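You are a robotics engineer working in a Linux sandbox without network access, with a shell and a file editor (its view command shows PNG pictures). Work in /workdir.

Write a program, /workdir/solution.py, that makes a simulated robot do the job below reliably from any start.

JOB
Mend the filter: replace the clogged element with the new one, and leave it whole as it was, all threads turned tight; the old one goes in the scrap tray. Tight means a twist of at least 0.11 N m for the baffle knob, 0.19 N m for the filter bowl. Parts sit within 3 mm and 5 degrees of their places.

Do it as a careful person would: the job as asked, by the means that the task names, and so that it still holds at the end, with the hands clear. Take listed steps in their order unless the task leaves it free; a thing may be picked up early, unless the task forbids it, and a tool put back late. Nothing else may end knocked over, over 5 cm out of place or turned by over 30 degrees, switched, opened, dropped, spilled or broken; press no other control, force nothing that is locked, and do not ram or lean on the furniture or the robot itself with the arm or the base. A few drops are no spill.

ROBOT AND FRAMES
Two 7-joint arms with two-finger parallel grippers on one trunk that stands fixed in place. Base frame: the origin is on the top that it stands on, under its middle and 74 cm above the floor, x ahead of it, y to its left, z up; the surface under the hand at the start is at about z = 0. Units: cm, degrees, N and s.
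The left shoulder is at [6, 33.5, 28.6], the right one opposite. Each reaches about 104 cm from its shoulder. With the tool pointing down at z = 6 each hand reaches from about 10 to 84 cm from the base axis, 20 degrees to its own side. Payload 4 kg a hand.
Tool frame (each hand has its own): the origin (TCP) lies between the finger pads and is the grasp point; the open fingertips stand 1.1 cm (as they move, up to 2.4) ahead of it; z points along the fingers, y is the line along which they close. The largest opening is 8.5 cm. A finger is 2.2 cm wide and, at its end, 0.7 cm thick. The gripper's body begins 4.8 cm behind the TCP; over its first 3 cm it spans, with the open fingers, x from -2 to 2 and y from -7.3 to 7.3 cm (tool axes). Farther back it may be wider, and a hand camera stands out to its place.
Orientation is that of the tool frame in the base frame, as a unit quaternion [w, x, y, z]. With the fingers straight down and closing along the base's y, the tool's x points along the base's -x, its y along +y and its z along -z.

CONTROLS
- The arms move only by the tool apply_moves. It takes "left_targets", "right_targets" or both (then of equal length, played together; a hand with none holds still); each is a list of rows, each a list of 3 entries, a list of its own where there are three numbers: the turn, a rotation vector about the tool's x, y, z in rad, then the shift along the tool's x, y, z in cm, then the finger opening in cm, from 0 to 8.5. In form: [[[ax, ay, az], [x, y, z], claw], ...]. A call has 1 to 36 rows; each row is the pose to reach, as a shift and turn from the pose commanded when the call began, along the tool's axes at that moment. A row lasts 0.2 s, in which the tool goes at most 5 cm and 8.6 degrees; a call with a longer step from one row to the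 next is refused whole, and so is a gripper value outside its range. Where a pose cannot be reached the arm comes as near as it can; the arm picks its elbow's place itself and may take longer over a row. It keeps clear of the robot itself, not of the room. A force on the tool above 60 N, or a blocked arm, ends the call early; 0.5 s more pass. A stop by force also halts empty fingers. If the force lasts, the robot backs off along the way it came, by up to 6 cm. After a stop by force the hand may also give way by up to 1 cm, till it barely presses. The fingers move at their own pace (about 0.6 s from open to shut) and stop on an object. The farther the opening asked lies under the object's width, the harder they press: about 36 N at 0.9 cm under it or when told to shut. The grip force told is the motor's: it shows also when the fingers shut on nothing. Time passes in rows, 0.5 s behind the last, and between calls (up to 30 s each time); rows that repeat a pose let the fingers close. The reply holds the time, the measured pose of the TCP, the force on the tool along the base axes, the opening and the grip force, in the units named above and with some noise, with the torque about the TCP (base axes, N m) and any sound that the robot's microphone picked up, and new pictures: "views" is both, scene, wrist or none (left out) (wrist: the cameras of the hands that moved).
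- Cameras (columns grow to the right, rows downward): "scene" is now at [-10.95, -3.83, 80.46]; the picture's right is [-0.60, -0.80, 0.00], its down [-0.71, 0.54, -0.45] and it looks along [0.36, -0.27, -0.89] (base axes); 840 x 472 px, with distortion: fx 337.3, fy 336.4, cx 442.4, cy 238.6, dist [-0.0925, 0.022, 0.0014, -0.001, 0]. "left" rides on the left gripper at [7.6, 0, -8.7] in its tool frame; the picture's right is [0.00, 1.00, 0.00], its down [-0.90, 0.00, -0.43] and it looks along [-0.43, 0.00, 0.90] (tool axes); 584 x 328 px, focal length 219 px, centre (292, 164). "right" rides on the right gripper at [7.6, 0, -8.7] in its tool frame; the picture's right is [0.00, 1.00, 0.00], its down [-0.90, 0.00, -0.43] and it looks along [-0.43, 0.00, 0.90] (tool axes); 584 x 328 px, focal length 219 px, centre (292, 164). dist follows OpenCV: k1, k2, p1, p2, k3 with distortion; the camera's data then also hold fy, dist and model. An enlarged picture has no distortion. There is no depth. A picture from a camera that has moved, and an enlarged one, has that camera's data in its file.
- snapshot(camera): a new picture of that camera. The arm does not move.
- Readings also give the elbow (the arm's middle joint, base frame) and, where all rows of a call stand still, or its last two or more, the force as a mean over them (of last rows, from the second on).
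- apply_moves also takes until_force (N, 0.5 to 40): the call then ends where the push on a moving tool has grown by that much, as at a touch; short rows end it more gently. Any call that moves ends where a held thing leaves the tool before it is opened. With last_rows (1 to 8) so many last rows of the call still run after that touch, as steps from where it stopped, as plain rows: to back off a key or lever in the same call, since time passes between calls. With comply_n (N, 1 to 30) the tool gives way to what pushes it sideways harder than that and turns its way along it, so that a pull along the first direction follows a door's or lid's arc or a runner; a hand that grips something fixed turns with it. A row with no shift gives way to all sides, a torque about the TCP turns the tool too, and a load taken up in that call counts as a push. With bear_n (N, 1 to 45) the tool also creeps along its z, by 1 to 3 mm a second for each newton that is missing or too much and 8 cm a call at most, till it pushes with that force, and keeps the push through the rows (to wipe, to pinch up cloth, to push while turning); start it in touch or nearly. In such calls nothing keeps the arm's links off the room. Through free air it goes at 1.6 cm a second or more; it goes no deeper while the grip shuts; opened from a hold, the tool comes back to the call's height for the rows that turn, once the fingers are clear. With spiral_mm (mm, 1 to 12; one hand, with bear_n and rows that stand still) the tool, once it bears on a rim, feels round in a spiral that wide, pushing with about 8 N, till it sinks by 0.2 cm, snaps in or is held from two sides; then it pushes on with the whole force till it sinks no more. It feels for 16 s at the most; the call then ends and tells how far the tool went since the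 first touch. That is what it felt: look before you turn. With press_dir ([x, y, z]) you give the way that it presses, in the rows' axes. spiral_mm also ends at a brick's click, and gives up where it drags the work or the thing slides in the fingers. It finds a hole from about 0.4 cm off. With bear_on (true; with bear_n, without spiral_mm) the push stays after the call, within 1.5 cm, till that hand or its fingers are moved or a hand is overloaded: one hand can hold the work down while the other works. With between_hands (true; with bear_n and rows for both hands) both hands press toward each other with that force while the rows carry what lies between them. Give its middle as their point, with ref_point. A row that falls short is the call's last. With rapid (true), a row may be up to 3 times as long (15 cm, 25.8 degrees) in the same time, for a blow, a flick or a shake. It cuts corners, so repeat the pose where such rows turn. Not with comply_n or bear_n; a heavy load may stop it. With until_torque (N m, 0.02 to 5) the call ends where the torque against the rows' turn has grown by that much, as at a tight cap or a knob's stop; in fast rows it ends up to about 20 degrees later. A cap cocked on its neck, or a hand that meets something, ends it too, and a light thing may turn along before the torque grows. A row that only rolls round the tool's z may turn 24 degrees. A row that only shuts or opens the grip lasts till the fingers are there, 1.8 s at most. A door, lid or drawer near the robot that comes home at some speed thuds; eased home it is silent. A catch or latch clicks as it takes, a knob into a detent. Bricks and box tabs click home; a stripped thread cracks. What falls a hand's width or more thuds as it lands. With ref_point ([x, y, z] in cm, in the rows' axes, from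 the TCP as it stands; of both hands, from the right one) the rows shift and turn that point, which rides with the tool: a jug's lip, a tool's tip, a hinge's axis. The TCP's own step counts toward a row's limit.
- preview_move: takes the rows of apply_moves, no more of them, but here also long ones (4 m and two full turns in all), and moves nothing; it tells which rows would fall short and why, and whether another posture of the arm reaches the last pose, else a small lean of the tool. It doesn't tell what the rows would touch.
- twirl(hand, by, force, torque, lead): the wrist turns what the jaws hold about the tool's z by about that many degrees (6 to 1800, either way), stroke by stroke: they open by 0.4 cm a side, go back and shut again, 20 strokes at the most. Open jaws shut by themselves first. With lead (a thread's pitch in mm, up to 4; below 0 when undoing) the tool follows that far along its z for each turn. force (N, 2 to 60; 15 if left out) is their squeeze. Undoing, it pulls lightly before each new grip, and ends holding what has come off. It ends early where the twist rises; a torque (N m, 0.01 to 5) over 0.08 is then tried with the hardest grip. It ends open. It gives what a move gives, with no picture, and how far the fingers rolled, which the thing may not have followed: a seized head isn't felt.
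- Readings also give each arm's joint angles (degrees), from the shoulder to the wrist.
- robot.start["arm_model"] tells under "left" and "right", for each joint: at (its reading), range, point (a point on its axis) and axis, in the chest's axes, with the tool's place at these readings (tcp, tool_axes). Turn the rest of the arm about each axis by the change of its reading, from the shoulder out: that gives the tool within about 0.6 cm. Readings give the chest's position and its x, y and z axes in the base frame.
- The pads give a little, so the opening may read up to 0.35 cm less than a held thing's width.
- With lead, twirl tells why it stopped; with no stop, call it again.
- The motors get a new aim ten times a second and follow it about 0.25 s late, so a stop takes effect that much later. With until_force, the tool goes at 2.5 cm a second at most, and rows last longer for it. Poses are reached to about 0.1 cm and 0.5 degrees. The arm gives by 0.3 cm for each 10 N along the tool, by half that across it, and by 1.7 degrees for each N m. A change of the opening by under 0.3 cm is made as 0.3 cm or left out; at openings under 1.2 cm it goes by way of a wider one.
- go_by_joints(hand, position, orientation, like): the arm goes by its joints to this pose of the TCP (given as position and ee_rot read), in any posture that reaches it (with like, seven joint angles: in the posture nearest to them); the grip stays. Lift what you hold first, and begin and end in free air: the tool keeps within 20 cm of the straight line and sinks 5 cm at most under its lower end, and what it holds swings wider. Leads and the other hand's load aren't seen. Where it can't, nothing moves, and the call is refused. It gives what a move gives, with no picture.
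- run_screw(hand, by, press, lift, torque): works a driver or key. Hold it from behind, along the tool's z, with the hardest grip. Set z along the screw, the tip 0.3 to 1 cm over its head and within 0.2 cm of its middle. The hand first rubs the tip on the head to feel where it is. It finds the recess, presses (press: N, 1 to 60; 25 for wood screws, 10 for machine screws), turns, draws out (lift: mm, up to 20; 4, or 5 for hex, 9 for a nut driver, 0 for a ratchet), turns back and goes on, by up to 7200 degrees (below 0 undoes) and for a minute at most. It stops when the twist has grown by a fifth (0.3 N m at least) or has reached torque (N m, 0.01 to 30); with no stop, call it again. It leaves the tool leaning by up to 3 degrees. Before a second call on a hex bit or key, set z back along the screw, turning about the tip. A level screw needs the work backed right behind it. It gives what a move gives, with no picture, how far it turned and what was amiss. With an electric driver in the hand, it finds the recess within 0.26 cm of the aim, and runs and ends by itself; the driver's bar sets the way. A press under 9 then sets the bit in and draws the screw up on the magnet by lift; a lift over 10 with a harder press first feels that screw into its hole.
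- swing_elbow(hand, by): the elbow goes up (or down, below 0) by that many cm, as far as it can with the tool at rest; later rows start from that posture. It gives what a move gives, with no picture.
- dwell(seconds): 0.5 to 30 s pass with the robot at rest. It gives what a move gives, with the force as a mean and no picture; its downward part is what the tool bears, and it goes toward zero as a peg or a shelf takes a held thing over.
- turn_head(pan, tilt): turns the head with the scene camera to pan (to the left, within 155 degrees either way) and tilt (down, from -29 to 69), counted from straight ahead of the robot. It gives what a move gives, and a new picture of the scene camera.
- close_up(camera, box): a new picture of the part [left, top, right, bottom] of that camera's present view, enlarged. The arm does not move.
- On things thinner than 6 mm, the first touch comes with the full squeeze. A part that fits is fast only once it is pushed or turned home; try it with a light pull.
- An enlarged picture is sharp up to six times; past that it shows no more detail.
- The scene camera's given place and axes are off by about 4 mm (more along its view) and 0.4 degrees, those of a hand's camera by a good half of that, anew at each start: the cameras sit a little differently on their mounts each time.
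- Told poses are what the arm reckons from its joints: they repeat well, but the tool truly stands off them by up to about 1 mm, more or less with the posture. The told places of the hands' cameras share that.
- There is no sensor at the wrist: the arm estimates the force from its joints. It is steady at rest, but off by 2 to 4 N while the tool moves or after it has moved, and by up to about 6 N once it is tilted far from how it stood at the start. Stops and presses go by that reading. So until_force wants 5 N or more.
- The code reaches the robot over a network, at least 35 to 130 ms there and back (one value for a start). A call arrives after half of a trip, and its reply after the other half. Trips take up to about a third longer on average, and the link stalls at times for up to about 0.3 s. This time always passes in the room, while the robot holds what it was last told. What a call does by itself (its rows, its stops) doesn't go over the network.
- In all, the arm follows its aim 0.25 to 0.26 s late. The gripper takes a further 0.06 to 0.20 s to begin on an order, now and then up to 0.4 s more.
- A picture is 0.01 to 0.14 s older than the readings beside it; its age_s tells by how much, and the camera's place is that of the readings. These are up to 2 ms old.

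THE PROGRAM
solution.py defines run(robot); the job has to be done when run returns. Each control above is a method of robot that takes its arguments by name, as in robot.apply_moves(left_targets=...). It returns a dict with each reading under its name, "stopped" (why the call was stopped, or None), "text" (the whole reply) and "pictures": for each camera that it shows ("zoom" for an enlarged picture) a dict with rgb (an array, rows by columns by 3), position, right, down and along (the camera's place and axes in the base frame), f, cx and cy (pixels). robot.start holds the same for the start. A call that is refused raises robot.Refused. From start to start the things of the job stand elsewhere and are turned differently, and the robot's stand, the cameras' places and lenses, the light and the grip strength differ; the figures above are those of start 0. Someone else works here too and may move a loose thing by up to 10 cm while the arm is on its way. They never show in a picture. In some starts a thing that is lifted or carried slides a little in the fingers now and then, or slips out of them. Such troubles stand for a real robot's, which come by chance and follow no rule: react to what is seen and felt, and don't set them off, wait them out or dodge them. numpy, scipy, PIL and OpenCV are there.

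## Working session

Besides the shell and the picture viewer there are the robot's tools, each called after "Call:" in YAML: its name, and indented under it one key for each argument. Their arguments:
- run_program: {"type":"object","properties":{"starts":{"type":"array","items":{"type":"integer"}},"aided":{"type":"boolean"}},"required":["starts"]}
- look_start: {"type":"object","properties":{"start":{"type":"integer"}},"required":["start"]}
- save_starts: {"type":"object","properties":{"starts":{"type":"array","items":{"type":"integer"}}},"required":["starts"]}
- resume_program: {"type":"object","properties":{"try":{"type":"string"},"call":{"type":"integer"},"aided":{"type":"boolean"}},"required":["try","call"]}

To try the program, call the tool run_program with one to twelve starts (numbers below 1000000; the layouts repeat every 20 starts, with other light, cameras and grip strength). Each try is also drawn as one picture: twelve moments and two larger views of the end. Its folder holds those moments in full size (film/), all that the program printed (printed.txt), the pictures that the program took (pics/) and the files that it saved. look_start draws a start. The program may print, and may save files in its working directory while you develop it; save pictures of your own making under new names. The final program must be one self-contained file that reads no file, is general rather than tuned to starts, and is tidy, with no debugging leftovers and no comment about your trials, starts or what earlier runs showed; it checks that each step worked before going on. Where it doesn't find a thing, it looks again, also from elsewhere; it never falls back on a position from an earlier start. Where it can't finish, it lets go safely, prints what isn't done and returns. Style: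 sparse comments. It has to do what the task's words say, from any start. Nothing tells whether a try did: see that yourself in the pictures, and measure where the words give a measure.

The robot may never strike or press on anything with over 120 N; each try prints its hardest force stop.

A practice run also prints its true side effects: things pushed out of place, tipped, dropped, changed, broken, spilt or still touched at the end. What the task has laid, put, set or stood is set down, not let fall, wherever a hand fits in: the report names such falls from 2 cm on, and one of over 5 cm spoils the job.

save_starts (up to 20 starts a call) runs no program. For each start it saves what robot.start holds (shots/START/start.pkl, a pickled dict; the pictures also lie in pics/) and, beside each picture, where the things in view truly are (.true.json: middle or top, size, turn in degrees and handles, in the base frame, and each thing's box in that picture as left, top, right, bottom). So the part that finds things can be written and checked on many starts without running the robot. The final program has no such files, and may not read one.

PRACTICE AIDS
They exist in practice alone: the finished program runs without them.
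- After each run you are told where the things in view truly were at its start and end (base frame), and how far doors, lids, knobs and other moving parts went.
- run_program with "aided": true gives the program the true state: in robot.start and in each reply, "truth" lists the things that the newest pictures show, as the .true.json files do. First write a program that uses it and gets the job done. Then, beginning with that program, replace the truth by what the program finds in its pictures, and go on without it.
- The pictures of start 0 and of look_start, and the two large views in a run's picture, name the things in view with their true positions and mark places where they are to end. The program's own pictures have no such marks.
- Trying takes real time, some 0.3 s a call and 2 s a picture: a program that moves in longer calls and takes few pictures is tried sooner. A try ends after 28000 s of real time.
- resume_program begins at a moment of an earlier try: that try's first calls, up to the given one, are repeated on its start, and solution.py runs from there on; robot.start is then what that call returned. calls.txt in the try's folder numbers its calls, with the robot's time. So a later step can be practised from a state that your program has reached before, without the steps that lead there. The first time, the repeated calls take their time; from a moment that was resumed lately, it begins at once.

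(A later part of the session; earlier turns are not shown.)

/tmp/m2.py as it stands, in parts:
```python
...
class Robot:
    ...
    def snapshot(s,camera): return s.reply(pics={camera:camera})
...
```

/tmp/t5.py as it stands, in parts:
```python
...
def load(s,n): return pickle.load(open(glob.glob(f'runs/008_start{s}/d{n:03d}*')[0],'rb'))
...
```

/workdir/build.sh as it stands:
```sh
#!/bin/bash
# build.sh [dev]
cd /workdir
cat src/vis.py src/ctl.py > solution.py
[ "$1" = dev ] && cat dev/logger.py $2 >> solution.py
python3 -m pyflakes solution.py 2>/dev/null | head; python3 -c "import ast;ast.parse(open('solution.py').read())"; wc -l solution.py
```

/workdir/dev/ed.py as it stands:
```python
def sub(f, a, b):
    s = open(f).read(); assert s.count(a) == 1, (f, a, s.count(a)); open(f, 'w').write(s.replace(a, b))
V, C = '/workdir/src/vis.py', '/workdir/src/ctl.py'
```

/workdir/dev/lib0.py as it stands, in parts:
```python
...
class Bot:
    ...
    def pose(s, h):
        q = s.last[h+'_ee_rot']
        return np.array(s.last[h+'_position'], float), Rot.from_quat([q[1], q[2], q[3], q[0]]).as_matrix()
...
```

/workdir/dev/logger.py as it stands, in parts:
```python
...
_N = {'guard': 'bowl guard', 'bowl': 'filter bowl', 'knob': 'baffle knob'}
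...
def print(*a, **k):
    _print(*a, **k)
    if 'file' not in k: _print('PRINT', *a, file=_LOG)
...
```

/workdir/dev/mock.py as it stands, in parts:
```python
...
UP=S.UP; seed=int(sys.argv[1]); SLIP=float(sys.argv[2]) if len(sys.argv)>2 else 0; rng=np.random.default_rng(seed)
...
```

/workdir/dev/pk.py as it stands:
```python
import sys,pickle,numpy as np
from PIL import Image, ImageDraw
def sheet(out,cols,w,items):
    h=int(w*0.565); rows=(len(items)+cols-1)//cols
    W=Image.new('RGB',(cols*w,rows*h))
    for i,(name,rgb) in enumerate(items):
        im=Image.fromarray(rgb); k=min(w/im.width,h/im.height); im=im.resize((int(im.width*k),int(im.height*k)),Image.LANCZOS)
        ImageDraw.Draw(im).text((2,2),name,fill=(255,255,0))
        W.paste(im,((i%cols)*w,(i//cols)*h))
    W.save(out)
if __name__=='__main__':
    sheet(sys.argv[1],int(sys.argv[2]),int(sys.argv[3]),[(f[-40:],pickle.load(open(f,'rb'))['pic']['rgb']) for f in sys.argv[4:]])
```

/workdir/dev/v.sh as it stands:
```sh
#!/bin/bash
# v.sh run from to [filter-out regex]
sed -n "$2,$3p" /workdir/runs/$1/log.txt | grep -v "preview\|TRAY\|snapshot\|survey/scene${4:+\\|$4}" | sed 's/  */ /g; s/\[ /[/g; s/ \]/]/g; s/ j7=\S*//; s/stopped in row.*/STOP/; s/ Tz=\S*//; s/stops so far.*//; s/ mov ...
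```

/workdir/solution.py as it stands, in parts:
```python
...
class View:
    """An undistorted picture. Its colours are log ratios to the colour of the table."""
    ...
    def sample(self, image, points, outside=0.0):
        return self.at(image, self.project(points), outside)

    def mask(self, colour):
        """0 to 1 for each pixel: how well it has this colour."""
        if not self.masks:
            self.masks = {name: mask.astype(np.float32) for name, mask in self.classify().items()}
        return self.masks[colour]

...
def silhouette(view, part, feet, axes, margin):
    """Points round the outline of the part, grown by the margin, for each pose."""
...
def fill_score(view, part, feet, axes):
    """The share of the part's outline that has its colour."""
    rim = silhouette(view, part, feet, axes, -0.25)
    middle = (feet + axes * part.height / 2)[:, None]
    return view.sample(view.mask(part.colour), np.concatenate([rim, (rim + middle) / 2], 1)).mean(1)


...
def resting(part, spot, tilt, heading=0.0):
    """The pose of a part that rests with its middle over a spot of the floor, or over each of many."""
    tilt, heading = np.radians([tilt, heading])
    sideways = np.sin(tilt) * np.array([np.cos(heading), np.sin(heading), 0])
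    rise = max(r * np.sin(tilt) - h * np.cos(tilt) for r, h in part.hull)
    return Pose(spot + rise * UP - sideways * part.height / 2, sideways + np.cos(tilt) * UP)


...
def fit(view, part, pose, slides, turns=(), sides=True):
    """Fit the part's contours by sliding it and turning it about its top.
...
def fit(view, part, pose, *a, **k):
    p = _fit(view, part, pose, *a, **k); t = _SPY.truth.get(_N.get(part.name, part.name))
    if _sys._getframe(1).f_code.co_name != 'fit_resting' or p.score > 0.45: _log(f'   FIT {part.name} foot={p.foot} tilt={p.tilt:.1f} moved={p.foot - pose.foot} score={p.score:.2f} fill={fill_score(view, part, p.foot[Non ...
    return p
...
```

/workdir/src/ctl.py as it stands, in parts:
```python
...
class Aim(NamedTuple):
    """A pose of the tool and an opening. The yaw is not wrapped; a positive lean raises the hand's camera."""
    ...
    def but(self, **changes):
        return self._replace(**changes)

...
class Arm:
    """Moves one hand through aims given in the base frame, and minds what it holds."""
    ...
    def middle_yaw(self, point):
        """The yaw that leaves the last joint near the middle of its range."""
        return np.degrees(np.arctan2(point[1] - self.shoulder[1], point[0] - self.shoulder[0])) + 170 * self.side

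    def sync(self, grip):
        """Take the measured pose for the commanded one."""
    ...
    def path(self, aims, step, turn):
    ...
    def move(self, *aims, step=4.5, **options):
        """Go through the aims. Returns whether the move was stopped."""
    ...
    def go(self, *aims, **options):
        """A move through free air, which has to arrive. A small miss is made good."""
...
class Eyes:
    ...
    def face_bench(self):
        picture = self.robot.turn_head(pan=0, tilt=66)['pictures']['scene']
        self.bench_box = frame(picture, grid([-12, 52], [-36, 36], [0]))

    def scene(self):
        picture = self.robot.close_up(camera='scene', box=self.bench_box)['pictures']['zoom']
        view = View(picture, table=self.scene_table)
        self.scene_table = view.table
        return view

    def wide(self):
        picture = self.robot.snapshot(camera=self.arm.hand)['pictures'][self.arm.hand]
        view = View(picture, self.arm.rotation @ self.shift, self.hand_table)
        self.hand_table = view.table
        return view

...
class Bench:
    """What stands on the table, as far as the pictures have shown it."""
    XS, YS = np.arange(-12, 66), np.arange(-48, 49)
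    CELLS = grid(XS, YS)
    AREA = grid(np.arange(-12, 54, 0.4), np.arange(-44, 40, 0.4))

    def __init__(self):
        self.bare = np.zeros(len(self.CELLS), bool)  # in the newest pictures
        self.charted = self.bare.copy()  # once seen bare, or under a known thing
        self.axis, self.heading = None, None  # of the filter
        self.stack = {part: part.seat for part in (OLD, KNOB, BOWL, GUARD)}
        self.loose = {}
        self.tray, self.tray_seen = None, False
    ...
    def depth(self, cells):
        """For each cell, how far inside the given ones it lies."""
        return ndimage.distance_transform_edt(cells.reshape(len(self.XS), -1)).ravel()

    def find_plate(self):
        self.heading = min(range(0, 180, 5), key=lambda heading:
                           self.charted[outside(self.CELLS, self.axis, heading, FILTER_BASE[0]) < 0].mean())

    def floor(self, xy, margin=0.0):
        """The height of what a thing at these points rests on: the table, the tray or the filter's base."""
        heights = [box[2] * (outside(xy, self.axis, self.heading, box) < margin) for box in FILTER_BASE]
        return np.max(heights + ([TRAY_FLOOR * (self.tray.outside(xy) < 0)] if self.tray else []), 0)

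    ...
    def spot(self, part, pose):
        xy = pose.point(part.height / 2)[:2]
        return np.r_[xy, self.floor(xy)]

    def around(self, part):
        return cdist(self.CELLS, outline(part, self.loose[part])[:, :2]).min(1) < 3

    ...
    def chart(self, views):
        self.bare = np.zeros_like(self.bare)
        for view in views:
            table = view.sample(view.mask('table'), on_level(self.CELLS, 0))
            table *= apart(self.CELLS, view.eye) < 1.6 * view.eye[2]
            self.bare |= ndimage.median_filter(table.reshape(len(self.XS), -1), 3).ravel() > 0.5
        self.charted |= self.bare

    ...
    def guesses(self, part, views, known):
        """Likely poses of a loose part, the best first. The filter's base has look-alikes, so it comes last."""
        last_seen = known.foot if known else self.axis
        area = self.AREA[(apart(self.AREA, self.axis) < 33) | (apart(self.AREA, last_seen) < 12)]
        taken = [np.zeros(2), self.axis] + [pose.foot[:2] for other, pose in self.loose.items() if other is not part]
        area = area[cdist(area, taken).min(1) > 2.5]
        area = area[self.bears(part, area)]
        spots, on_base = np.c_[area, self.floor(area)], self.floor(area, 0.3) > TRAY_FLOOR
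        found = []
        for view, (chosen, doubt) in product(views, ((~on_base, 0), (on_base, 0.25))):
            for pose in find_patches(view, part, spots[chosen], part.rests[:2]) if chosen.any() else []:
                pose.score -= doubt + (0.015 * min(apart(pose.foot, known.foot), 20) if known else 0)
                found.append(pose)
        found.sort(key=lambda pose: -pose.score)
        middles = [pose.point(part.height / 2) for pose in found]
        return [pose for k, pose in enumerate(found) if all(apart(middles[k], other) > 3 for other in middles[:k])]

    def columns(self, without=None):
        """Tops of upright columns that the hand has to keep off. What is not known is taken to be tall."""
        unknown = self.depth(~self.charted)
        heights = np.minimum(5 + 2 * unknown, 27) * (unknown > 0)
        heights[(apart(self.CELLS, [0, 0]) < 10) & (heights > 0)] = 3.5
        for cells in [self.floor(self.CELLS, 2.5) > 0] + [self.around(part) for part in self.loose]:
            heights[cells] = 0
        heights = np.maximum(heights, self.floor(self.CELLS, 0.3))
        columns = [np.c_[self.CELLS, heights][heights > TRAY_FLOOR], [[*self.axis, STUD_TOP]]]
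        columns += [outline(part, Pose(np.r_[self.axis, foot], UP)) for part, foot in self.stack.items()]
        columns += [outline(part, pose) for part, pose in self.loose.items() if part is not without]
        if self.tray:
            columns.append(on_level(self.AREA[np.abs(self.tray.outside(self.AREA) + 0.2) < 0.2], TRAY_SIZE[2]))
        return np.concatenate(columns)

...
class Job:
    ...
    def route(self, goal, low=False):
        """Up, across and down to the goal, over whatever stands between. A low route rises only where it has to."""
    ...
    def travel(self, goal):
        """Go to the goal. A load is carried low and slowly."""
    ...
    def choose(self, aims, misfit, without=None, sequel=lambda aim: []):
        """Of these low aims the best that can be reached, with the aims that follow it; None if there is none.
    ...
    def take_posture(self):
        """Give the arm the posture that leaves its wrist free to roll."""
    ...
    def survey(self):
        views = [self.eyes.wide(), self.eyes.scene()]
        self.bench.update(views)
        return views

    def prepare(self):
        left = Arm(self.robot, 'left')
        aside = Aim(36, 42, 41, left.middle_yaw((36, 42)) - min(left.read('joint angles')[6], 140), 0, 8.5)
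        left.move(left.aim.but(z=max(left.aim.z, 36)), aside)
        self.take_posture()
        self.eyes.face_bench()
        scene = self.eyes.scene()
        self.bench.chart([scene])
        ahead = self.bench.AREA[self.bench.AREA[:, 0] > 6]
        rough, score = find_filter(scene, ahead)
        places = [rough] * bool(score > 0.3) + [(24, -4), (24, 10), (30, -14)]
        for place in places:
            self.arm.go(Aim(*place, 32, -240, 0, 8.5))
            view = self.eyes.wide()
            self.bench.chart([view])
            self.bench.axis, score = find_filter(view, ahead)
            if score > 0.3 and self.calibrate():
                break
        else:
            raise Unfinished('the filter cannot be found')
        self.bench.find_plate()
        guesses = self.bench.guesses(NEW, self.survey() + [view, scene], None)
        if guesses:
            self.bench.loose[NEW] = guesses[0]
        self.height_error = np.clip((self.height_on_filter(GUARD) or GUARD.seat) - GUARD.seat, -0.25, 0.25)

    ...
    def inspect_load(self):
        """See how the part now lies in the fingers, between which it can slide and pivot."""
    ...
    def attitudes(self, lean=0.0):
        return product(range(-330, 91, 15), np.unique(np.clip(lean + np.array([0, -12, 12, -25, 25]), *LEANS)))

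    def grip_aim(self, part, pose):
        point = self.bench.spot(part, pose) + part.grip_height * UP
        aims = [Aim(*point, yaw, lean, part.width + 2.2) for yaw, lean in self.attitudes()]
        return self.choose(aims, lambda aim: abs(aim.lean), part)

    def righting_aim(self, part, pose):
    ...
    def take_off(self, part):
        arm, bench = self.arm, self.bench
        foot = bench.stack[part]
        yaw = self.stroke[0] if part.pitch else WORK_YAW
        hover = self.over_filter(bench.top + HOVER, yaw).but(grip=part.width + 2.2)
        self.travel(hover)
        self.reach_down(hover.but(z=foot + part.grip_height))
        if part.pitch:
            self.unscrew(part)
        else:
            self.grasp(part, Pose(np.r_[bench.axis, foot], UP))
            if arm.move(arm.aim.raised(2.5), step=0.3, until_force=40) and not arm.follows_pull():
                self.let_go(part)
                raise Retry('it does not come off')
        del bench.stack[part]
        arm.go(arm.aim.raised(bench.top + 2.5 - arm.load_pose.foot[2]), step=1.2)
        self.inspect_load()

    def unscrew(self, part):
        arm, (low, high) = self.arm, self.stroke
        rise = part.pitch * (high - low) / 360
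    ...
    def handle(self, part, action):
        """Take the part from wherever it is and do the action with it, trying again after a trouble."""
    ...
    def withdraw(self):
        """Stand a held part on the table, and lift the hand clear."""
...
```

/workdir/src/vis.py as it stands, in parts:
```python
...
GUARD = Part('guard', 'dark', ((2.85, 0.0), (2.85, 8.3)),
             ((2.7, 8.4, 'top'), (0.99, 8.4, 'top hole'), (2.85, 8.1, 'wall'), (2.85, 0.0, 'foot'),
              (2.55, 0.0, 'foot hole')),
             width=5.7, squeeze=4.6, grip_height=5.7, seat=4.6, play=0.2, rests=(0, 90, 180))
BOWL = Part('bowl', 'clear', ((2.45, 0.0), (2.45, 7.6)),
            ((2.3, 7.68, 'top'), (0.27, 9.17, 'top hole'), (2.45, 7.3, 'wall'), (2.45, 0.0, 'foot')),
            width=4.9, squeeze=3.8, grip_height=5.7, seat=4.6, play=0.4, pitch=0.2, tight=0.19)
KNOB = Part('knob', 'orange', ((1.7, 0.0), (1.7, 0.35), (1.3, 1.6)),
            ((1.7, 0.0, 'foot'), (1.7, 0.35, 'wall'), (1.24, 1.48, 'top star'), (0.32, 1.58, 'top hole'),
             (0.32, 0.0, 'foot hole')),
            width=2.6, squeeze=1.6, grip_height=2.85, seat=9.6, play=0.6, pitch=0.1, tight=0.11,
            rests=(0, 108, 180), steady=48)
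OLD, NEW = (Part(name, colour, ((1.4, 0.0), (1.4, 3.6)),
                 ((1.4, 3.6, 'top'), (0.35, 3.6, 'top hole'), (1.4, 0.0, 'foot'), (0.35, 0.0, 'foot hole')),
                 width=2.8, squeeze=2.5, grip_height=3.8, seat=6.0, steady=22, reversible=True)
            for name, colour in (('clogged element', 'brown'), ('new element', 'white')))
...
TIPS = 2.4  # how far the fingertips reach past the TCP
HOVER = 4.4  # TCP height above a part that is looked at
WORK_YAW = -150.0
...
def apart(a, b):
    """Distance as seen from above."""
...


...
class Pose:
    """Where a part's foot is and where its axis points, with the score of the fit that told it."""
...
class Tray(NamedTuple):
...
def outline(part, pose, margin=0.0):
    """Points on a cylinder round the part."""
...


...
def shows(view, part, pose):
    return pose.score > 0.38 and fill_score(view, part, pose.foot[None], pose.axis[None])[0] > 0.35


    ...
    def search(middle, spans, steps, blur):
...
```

View /tmp/a.png

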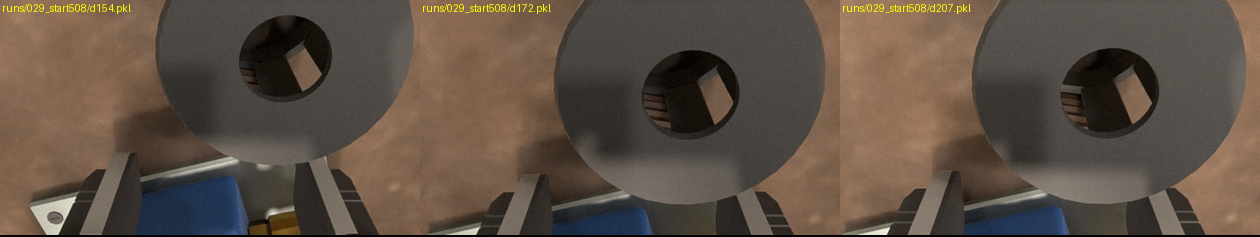

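```bash
cd /workdir && cp src/ctl.py dev/ctl_v7.py && cat > /tmp/e.py <<'EOF'
import sys
sys.path.insert(0,'dev')
from ed import *
sub(C, "np.arange(-44, 40, 0.4))", "np.arange(-44, 47, 0.4))")
sub(C, """        last_seen = known.foot if known else self.axis
        area = self.AREA[(apart(self.AREA, self.axis) < 33) | (apart(self.AREA, last_seen) < 12)]
""", """        near = apart(self.AREA, known.foot) < 12 if known else apart(self.AREA, self.axis) < 18
        area = self.AREA[near | self.in_the_open(self.AREA) | (self.floor(self.AREA, 2) > 0)]
""")
sub(C, """    def find_plate(self):
""", """    def in_the_open(self, xy):
        \"\"\"Whether these points lie off the large patches where the table has never been seen.\"\"\"
        from_patches = self.depth(self.depth(~self.charted) < 4).reshape(len(self.XS), -1)
        return from_patches[tuple(np.round(xy - self.CELLS[0]).astype(int).T)] > 4

    def find_plate(self):
""")
sub(C, """        columns += [outline(part, Pose(np.r_[self.axis, foot], UP)) for part, foot in self.stack.items()]
        columns += [outline(part, pose) for part, pose in self.loose.items() if part is not without]
""", """        parts = [(part, Pose(np.r_[self.axis, foot], UP)) for part, foot in self.stack.items()]
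        parts += [(part, pose) for part, pose in self.loose.items() if part is not without]
        columns += [outline(part, pose, -inset) for part, pose in parts for inset in np.linspace(0, part.radius, 4)]
""")
sub(C, """        point = self.bench.spot(part, pose) + part.grip_height * UP
        aims = [Aim(*point, yaw, lean, part.width + 2.2) for yaw, lean in self.attitudes()]
        return self.choose(aims, lambda aim: abs(aim.lean), part)
""", """        \"\"\"A grip on a standing part, with the camera on a side from which it can see it.\"\"\"
        point, columns = self.bench.spot(part, pose) + part.grip_height * UP, self.bench.columns(part)

        def hidden(aim):
            sight = np.linspace(pose.point(part.height / 2), point + HOVER * UP + aim.rotation @ CAMERA, 10)
            return ((cdist(sight[:, :2], columns[:, :2]) < 0.7) & (sight[:, 2:] < columns[:, 2])).any()
        aims = [Aim(*point, yaw, lean, part.width + 2.2) for yaw, lean in self.attitudes()]
        return self.choose(aims, lambda aim: abs(aim.lean) + 30 * hidden(aim), part)
""")
sub(V, "HOVER = 4.4 ", "CAMERA = np.array([7.6, 0, -8.7])  # of the hand, in the tool frame\nHOVER = 4.4 ")
sub(C, """step=1.2)
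            return self.inspect_load()
""", """step=1.2)
            if apart(arm.aim, arm.shoulder) < 24:
                self.travel(self.route(arm.aim.but(x=32))[-2])
            return self.inspect_load()
""")
sub(C, "aside = Aim(36, 42, 41, left.middle_yaw((36, 42))", "aside = Aim(34, 54, 41, left.middle_yaw((34, 54))")
EOF
python3 /tmp/e.py && ./build.sh && for s in 1 2; do python3 dev/mock.py $s 0.01 2>&1 | tail -2 | cut -c1-120; done
for s in 513 515 511 508; do r=runs/029_start$s; n=$(grep -n DROP $r/log.txt | head -1| cut -d: -f1); echo $s; head -$n $r/log.txt | grep "^==" | tail -1; sed -n "$((n+1)),$((n+4))p" $r/log.txt | cut -c1-40; done
python3 -c "
import pickle,glob
for s in (513,515,511,508):
  ends=[pickle.load(open(f,'rb')).get('left_position') for f in glob.glob('shots/%d/start.pkl'%(s%20))]
  print(s,ends)"
```

```text
1379 solution.py
The filter is mended.
630.9253326115897 380 {'clogg': ([31.0, -19.0, 0.4], None), 'knob': ([21.0, -2.0, 9.6], 1), 'bowl': ([21.0, -2.0, 4.6], 
The filter is mended.
567.0484095346592 321 {'clogg': ([31.0, -19.0, 0.4], None), 'knob': ([21.0, -2.0, 9.6], 1), 'bowl': ([21.0, -2.0, 4.6], 
513
== clogged element scrap stroke [-262.27   57.73] axis [20.94  2.98] shift [ 0.   -0.01 -0.06]
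145 t=256.3 scrap/travel/_m p=[ 21.77 -1
PRINT The clogged element: it slipped ou
146 t=257.8 recover/let_go/_m p=[ 21.77 
147 t=258.6 _h/recover/_m p=[ 21.77 -10.
515
== guard park stroke None axis [20.97  3.1 ] shift [-0.16  0.17  0.51]
28 t=42.1 set_down/travel/_m p=[21.   10
PRINT The guard: it slipped out of the f
29 t=43.6 recover/let_go/_m p=[20.98 10.
30 t=44.4 _h/recover/_m p=[20.99 10.52 1
511
== new element mount stroke [-272.61   47.39] axis [26.1  -2.09] shift [-0.12  0.03 -0.01]
181 t=281.3 put_on/travel/_m p=[23.95  0
PRINT The new element: it slipped out of
182 t=282.8 recover/let_go/_m p=[23.95  
183 t=283.6 _h/recover/_m p=[24.02  0.88
508
== clogged element scrap stroke [-272.44   47.56] axis [26.05 -1.95] shift [ 0.29 -0.11  0.02]
143 t=254.0 scrap/travel/_m p=[ 29.56 -1
PRINT The clogged element: it slipped ou
144 t=255.5 recover/let_go/_m p=[ 29.56 
145 t=256.3 _h/recover/_m p=[ 29.56 -12.
513 [[43.33, 15.37, 35.45]]
515 [[34.36, 15.33, 42.27]]
511 [[36.78, 7.57, 33.88]]
508 [[35.45, 12.58, 40.51]]
```

```bash
cd /workdir && cat > dev/res.py <<'EOF'
_CASES = {(22, -10): (OLD, 'scrap', (20.94, 2.98), (0, -0.01, -0.06), ()),
          (21, 11): (GUARD, 'park', (20.97, 3.1), (-0.16, 0.17, 0.51), (OLD, KNOB, BOWL)),
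          (24, 1): (NEW, 'mount', (26.1, -2.09), (-0.12, 0.03, -0.01), ()),
          (30, -13): (OLD, 'scrap', (26.05, -1.95), (0.29, -0.11, 0.02), ())}
def _run(robot):
    robot.start = dict(robot.start, pictures=robot.snapshot(camera='right')['pictures'])
    job = Job(robot); arm, bench = job.arm, job.bench
    here = arm.position
    part, action, axis, shift, stack = _CASES[min(_CASES, key=lambda k: apart(k, here))]
    arm.sync(6.0); job.eyes.face_bench(); job.eyes.shift = np.array(shift); bench.axis = np.array(axis)
    left = Arm(robot, 'left'); left.move(left.aim.but(x=34, y=54, yaw=left.aim.yaw + 18))
    arm.move(arm.aim.but(z=32)); job.take_posture(); bench.chart([job.eyes.scene()])
    arm.go(Aim(*bench.axis, 32, -240, 0, 8.5)); bench.chart([job.eyes.wide(), job.eyes.scene()]); bench.find_plate()
    bench.stack = {p: p.seat for p in stack}
    for p in (NEW, OLD, KNOB, BOWL, GUARD):
        if p not in stack and p is not part:
            c = _SPY.truth[_N.get(p.name, p.name)]['centre']
            bench.loose[p] = Pose(np.array([c[0], c[1], 0.]), UP)
    if apart(here, axis) > 4: bench.loose[part] = Pose(here * [1, 1, 0], UP)
    for p in bench.loose: bench.charted |= bench.around(p)
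    job.survey()
    try: job.handle(part, getattr(job, action))
    except Unfinished as e: print('UNFINISHED', e)
    job.withdraw()
EOF
./build.sh dev dev/res.py
```

```text
1470 solution.py
```

Call:
resume_program:
  try: "029_start513"
  call: 147
  aided: true

```text
start 513: the program ran to its end; ended at 365 s after 113 calls; force stops 0; side effects: none; picture: runs/030_start513/film.png
truly, at the start (base frame, cm): new element middle [31.2, 6.0, 1.8], turned 7.0 degrees; baffle knob middle [21.0, 3.0, 10.4], turned -90.0 degrees; filter bowl middle [21.0, 3.0, 9.2], turned -90.0 degrees; bowl guard middle [21.0, 3.0, 8.8], turned -90.0 degrees; scrap tray top [21.4, -21.5, 0.4], turned -128.0 degrees; leaflet middle [48.4, -0.7, 13.3], turned -84.0 degrees; scrap tray middle [21.4, -21.5, 1.4], turned -128.0 degrees; push-in bulb middle [40.5, 38.1, 3.2], turned -90.0 degrees; socket sleeve middle [34.4, 37.8, 1.3], turned -90.0 degrees
truly, at the end (base frame, cm): swirl ring middle [21.0, 2.9, 5.3], turned -90.0 degrees; new element middle [31.2, 6.0, 1.8], turned 7.0 degrees; baffle knob middle [22.0, 18.1, 0.8], turned 173.0 degrees; filter bowl middle [12.0, 15.0, 4.6], turned -27.0 degrees; bowl guard middle [32.1, -4.8, 4.2], turned -77.0 degrees; clogged element middle [22.4, -19.7, 2.2], turned 168.0 degrees; scrap tray top [21.8, -21.2, 0.4], turned -130.0 degrees; scrap tray middle [21.8, -21.2, 1.4], turned -130.0 degrees; leaflet middle [48.4, -0.7, 13.3], turned -84.0 degrees; push-in bulb middle [40.5, 55.5, 3.2], turned -90.0 degrees; push-in bulb middle [40.5, 49.7, 3.2], turned -90.0 degrees; push-in bulb middle [40.5, 43.9, 3.2], turned -90.0 degrees; socket sleeve middle [33.5, 55.2, 1.3], turned -90.0 degrees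; socket sleeve middle [33.8, 49.4, 1.3], turned -90.0 degrees; pendant stem middle [29.0, 67.0, 11.6], turned -90.0 degrees; leaflet middle [56.9, 65.0, 13.3], turned -90.0 degrees
The clogged element: there is no place for it within reach.
The clogged element: the hand did not get there.
time 365.0
```

Call:
resume_program:
  try: "029_start515"
  call: 30
  aided: true

```text
start 515: the program ran to its end; ended at 151 s after 200 calls; force stops 0; side effects: none; picture: runs/031_start515/film.png
truly, at the start (base frame, cm): new element middle [29.7, -1.6, 1.8], turned -130.0 degrees; filter bowl middle [21.0, 3.0, 9.2], turned -90.0 degrees; bowl guard middle [21.0, 3.0, 8.8], turned -90.0 degrees; scrap tray top [19.5, -13.1, 0.4], turned -108.0 degrees; leaflet middle [48.2, 4.8, 13.3], turned -94.0 degrees; push-in bulb middle [40.5, 38.1, 3.2], turned -90.0 degrees; scrap tray middle [19.5, -13.1, 1.4], turned -108.0 degrees; socket sleeve middle [34.4, 37.8, 1.3], turned -90.0 degrees; push-in bulb middle [40.5, 43.9, 3.2], turned -90.0 degrees; socket sleeve middle [34.1, 43.6, 1.3], turned -90.0 degrees
truly, at the end (base frame, cm): swirl ring middle [21.0, 3.0, 5.3], turned -90.0 degrees; new element middle [29.7, -1.6, 1.8], turned -130.0 degrees; baffle knob middle [21.0, 3.0, 10.4], turned -90.0 degrees; filter bowl middle [21.0, 3.0, 9.2], turned -90.0 degrees; bowl guard middle [30.0, 13.0, 4.2], turned -63.0 degrees; clogged element middle [21.0, 3.0, 7.8], turned -90.0 degrees; scrap tray top [19.5, -13.1, 0.4], turned -108.0 degrees; leaflet middle [48.2, 4.8, 13.3], turned -94.0 degrees; push-in bulb middle [40.5, 38.1, 3.2], turned -90.0 degrees; socket sleeve middle [34.4, 37.8, 1.3], turned -90.0 degrees; push-in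 bulb middle [40.5, 55.5, 3.2], turned -90.0 degrees; push-in bulb middle [40.5, 49.7, 3.2], turned -90.0 degrees; scrap tray middle [19.5, -13.1, 1.4], turned -108.0 degrees; push-in bulb middle [40.5, 43.9, 3.2], turned -90.0 degrees; socket sleeve middle [33.5, 55.2, 1.3], turned -90.0 degrees; socket sleeve middle [33.8, 49.4, 1.3], turned -90.0 degrees
The guard: it slipped out of the fingers.
The guard: the hand did not get there.
time 151.4
```

Call:
resume_program:
  try: "029_start511"
  call: 183
  aided: true

```text
start 511: the program ran to its end; ended at 379 s after 103 calls; force stops 0; side effects: none; picture: runs/032_start511/film.png
truly, at the start (base frame, cm): new element middle [17.7, 10.1, 1.8], turned -106.0 degrees; baffle knob middle [26.0, -2.0, 10.4], turned -90.0 degrees; filter bowl middle [26.0, -2.0, 9.2], turned -90.0 degrees; bowl guard middle [26.0, -2.0, 8.8], turned -90.0 degrees; scrap tray top [25.9, -19.8, 0.4], turned -94.0 degrees; leaflet middle [54.6, 1.4, 13.3], turned -85.0 degrees; scrap tray middle [25.9, -19.8, 1.4], turned -94.0 degrees; push-in bulb middle [45.5, 33.1, 3.2], turned -90.0 degrees
truly, at the end (base frame, cm): swirl ring middle [26.0, -2.0, 5.3], turned -90.0 degrees; new element middle [26.0, -2.0, 7.8], turned -45.0 degrees; baffle knob middle [39.0, -16.1, 0.8], turned -84.0 degrees; filter bowl middle [37.6, -5.8, 4.6], turned -18.0 degrees; bowl guard middle [27.0, 13.1, 4.2], turned -91.0 degrees; clogged element middle [26.0, -19.8, 2.2], turned -93.0 degrees; scrap tray top [25.9, -19.8, 0.4], turned -94.0 degrees; scrap tray middle [25.9, -19.8, 1.4], turned -94.0 degrees; leaflet middle [54.6, 1.4, 13.3], turned -85.0 degrees; pendant stem middle [34.0, 62.0, 11.6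], turned -90.0 degrees; push-in bulb middle [45.5, 50.5, 3.2], turned -90.0 degrees; socket sleeve middle [38.5, 50.2, 1.3], turned -90.0 degrees; push-in bulb middle [45.5, 44.7, 3.2], turned -90.0 degrees; spacer ring middle [30.5, 50.5, 0.5], turned -90.0 degrees; socket sleeve middle [38.8, 44.4, 1.3], turned -90.0 degrees; spacer ring middle [31.6, 44.8, 0.5], turned -90.0 degrees
The new element: it was askew in the fingers.
time 378.7
```

Call:
resume_program:
  try: "029_start508"
  call: 145
  aided: true

```text
start 508: the program ran to its end; ended at 368 s after 93 calls; force stops 0; side effects: none; picture: runs/033_start508/film.png
truly, at the start (base frame, cm): new element middle [29.1, 10.8, 1.8], turned 111.0 degrees; baffle knob middle [26.0, -2.0, 10.4], turned -90.0 degrees; filter bowl middle [26.0, -2.0, 9.2], turned -90.0 degrees; bowl guard middle [26.0, -2.0, 8.8], turned -90.0 degrees; clogged element middle [26.0, -2.0, 7.8], turned -90.0 degrees; scrap tray top [33.4, -25.3, 0.4], turned -123.0 degrees; scrap tray middle [33.4, -25.3, 1.4], turned -123.0 degrees; leaflet middle [55.8, 2.0, 13.3], turned -101.0 degrees
truly, at the end (base frame, cm): swirl ring middle [26.0, -2.0, 5.3], turned -90.0 degrees; new element middle [29.1, 10.8, 1.8], turned 111.0 degrees; baffle knob middle [40.0, 11.0, 0.8], turned -173.0 degrees; filter bowl middle [17.0, 9.9, 4.6], turned -18.0 degrees; bowl guard middle [37.1, -7.9, 4.2], turned -90.0 degrees; clogged element middle [33.2, -6.2, 1.4], turned -25.0 degrees; scrap tray top [33.4, -25.3, 0.4], turned -123.0 degrees; scrap tray middle [33.4, -25.3, 1.4], turned -123.0 degrees; leaflet middle [55.8, 2.0, 13.3], turned -101.0 degrees; pendant stem middle [34.0, 62.0, 11.6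], turned -90.0 degrees; push-in bulb middle [45.5, 50.5, 3.2], turned -90.0 degrees; socket sleeve middle [38.5, 50.2, 1.3], turned -90.0 degrees; push-in bulb middle [45.5, 44.7, 3.2], turned -90.0 degrees; spacer ring middle [30.5, 50.5, 0.5], turned -90.0 degrees; socket sleeve middle [38.8, 44.4, 1.3], turned -90.0 degrees; spacer ring middle [31.6, 44.8, 0.5], turned -90.0 degrees
UNFINISHED the clogged element cannot be found
time 368.2
```

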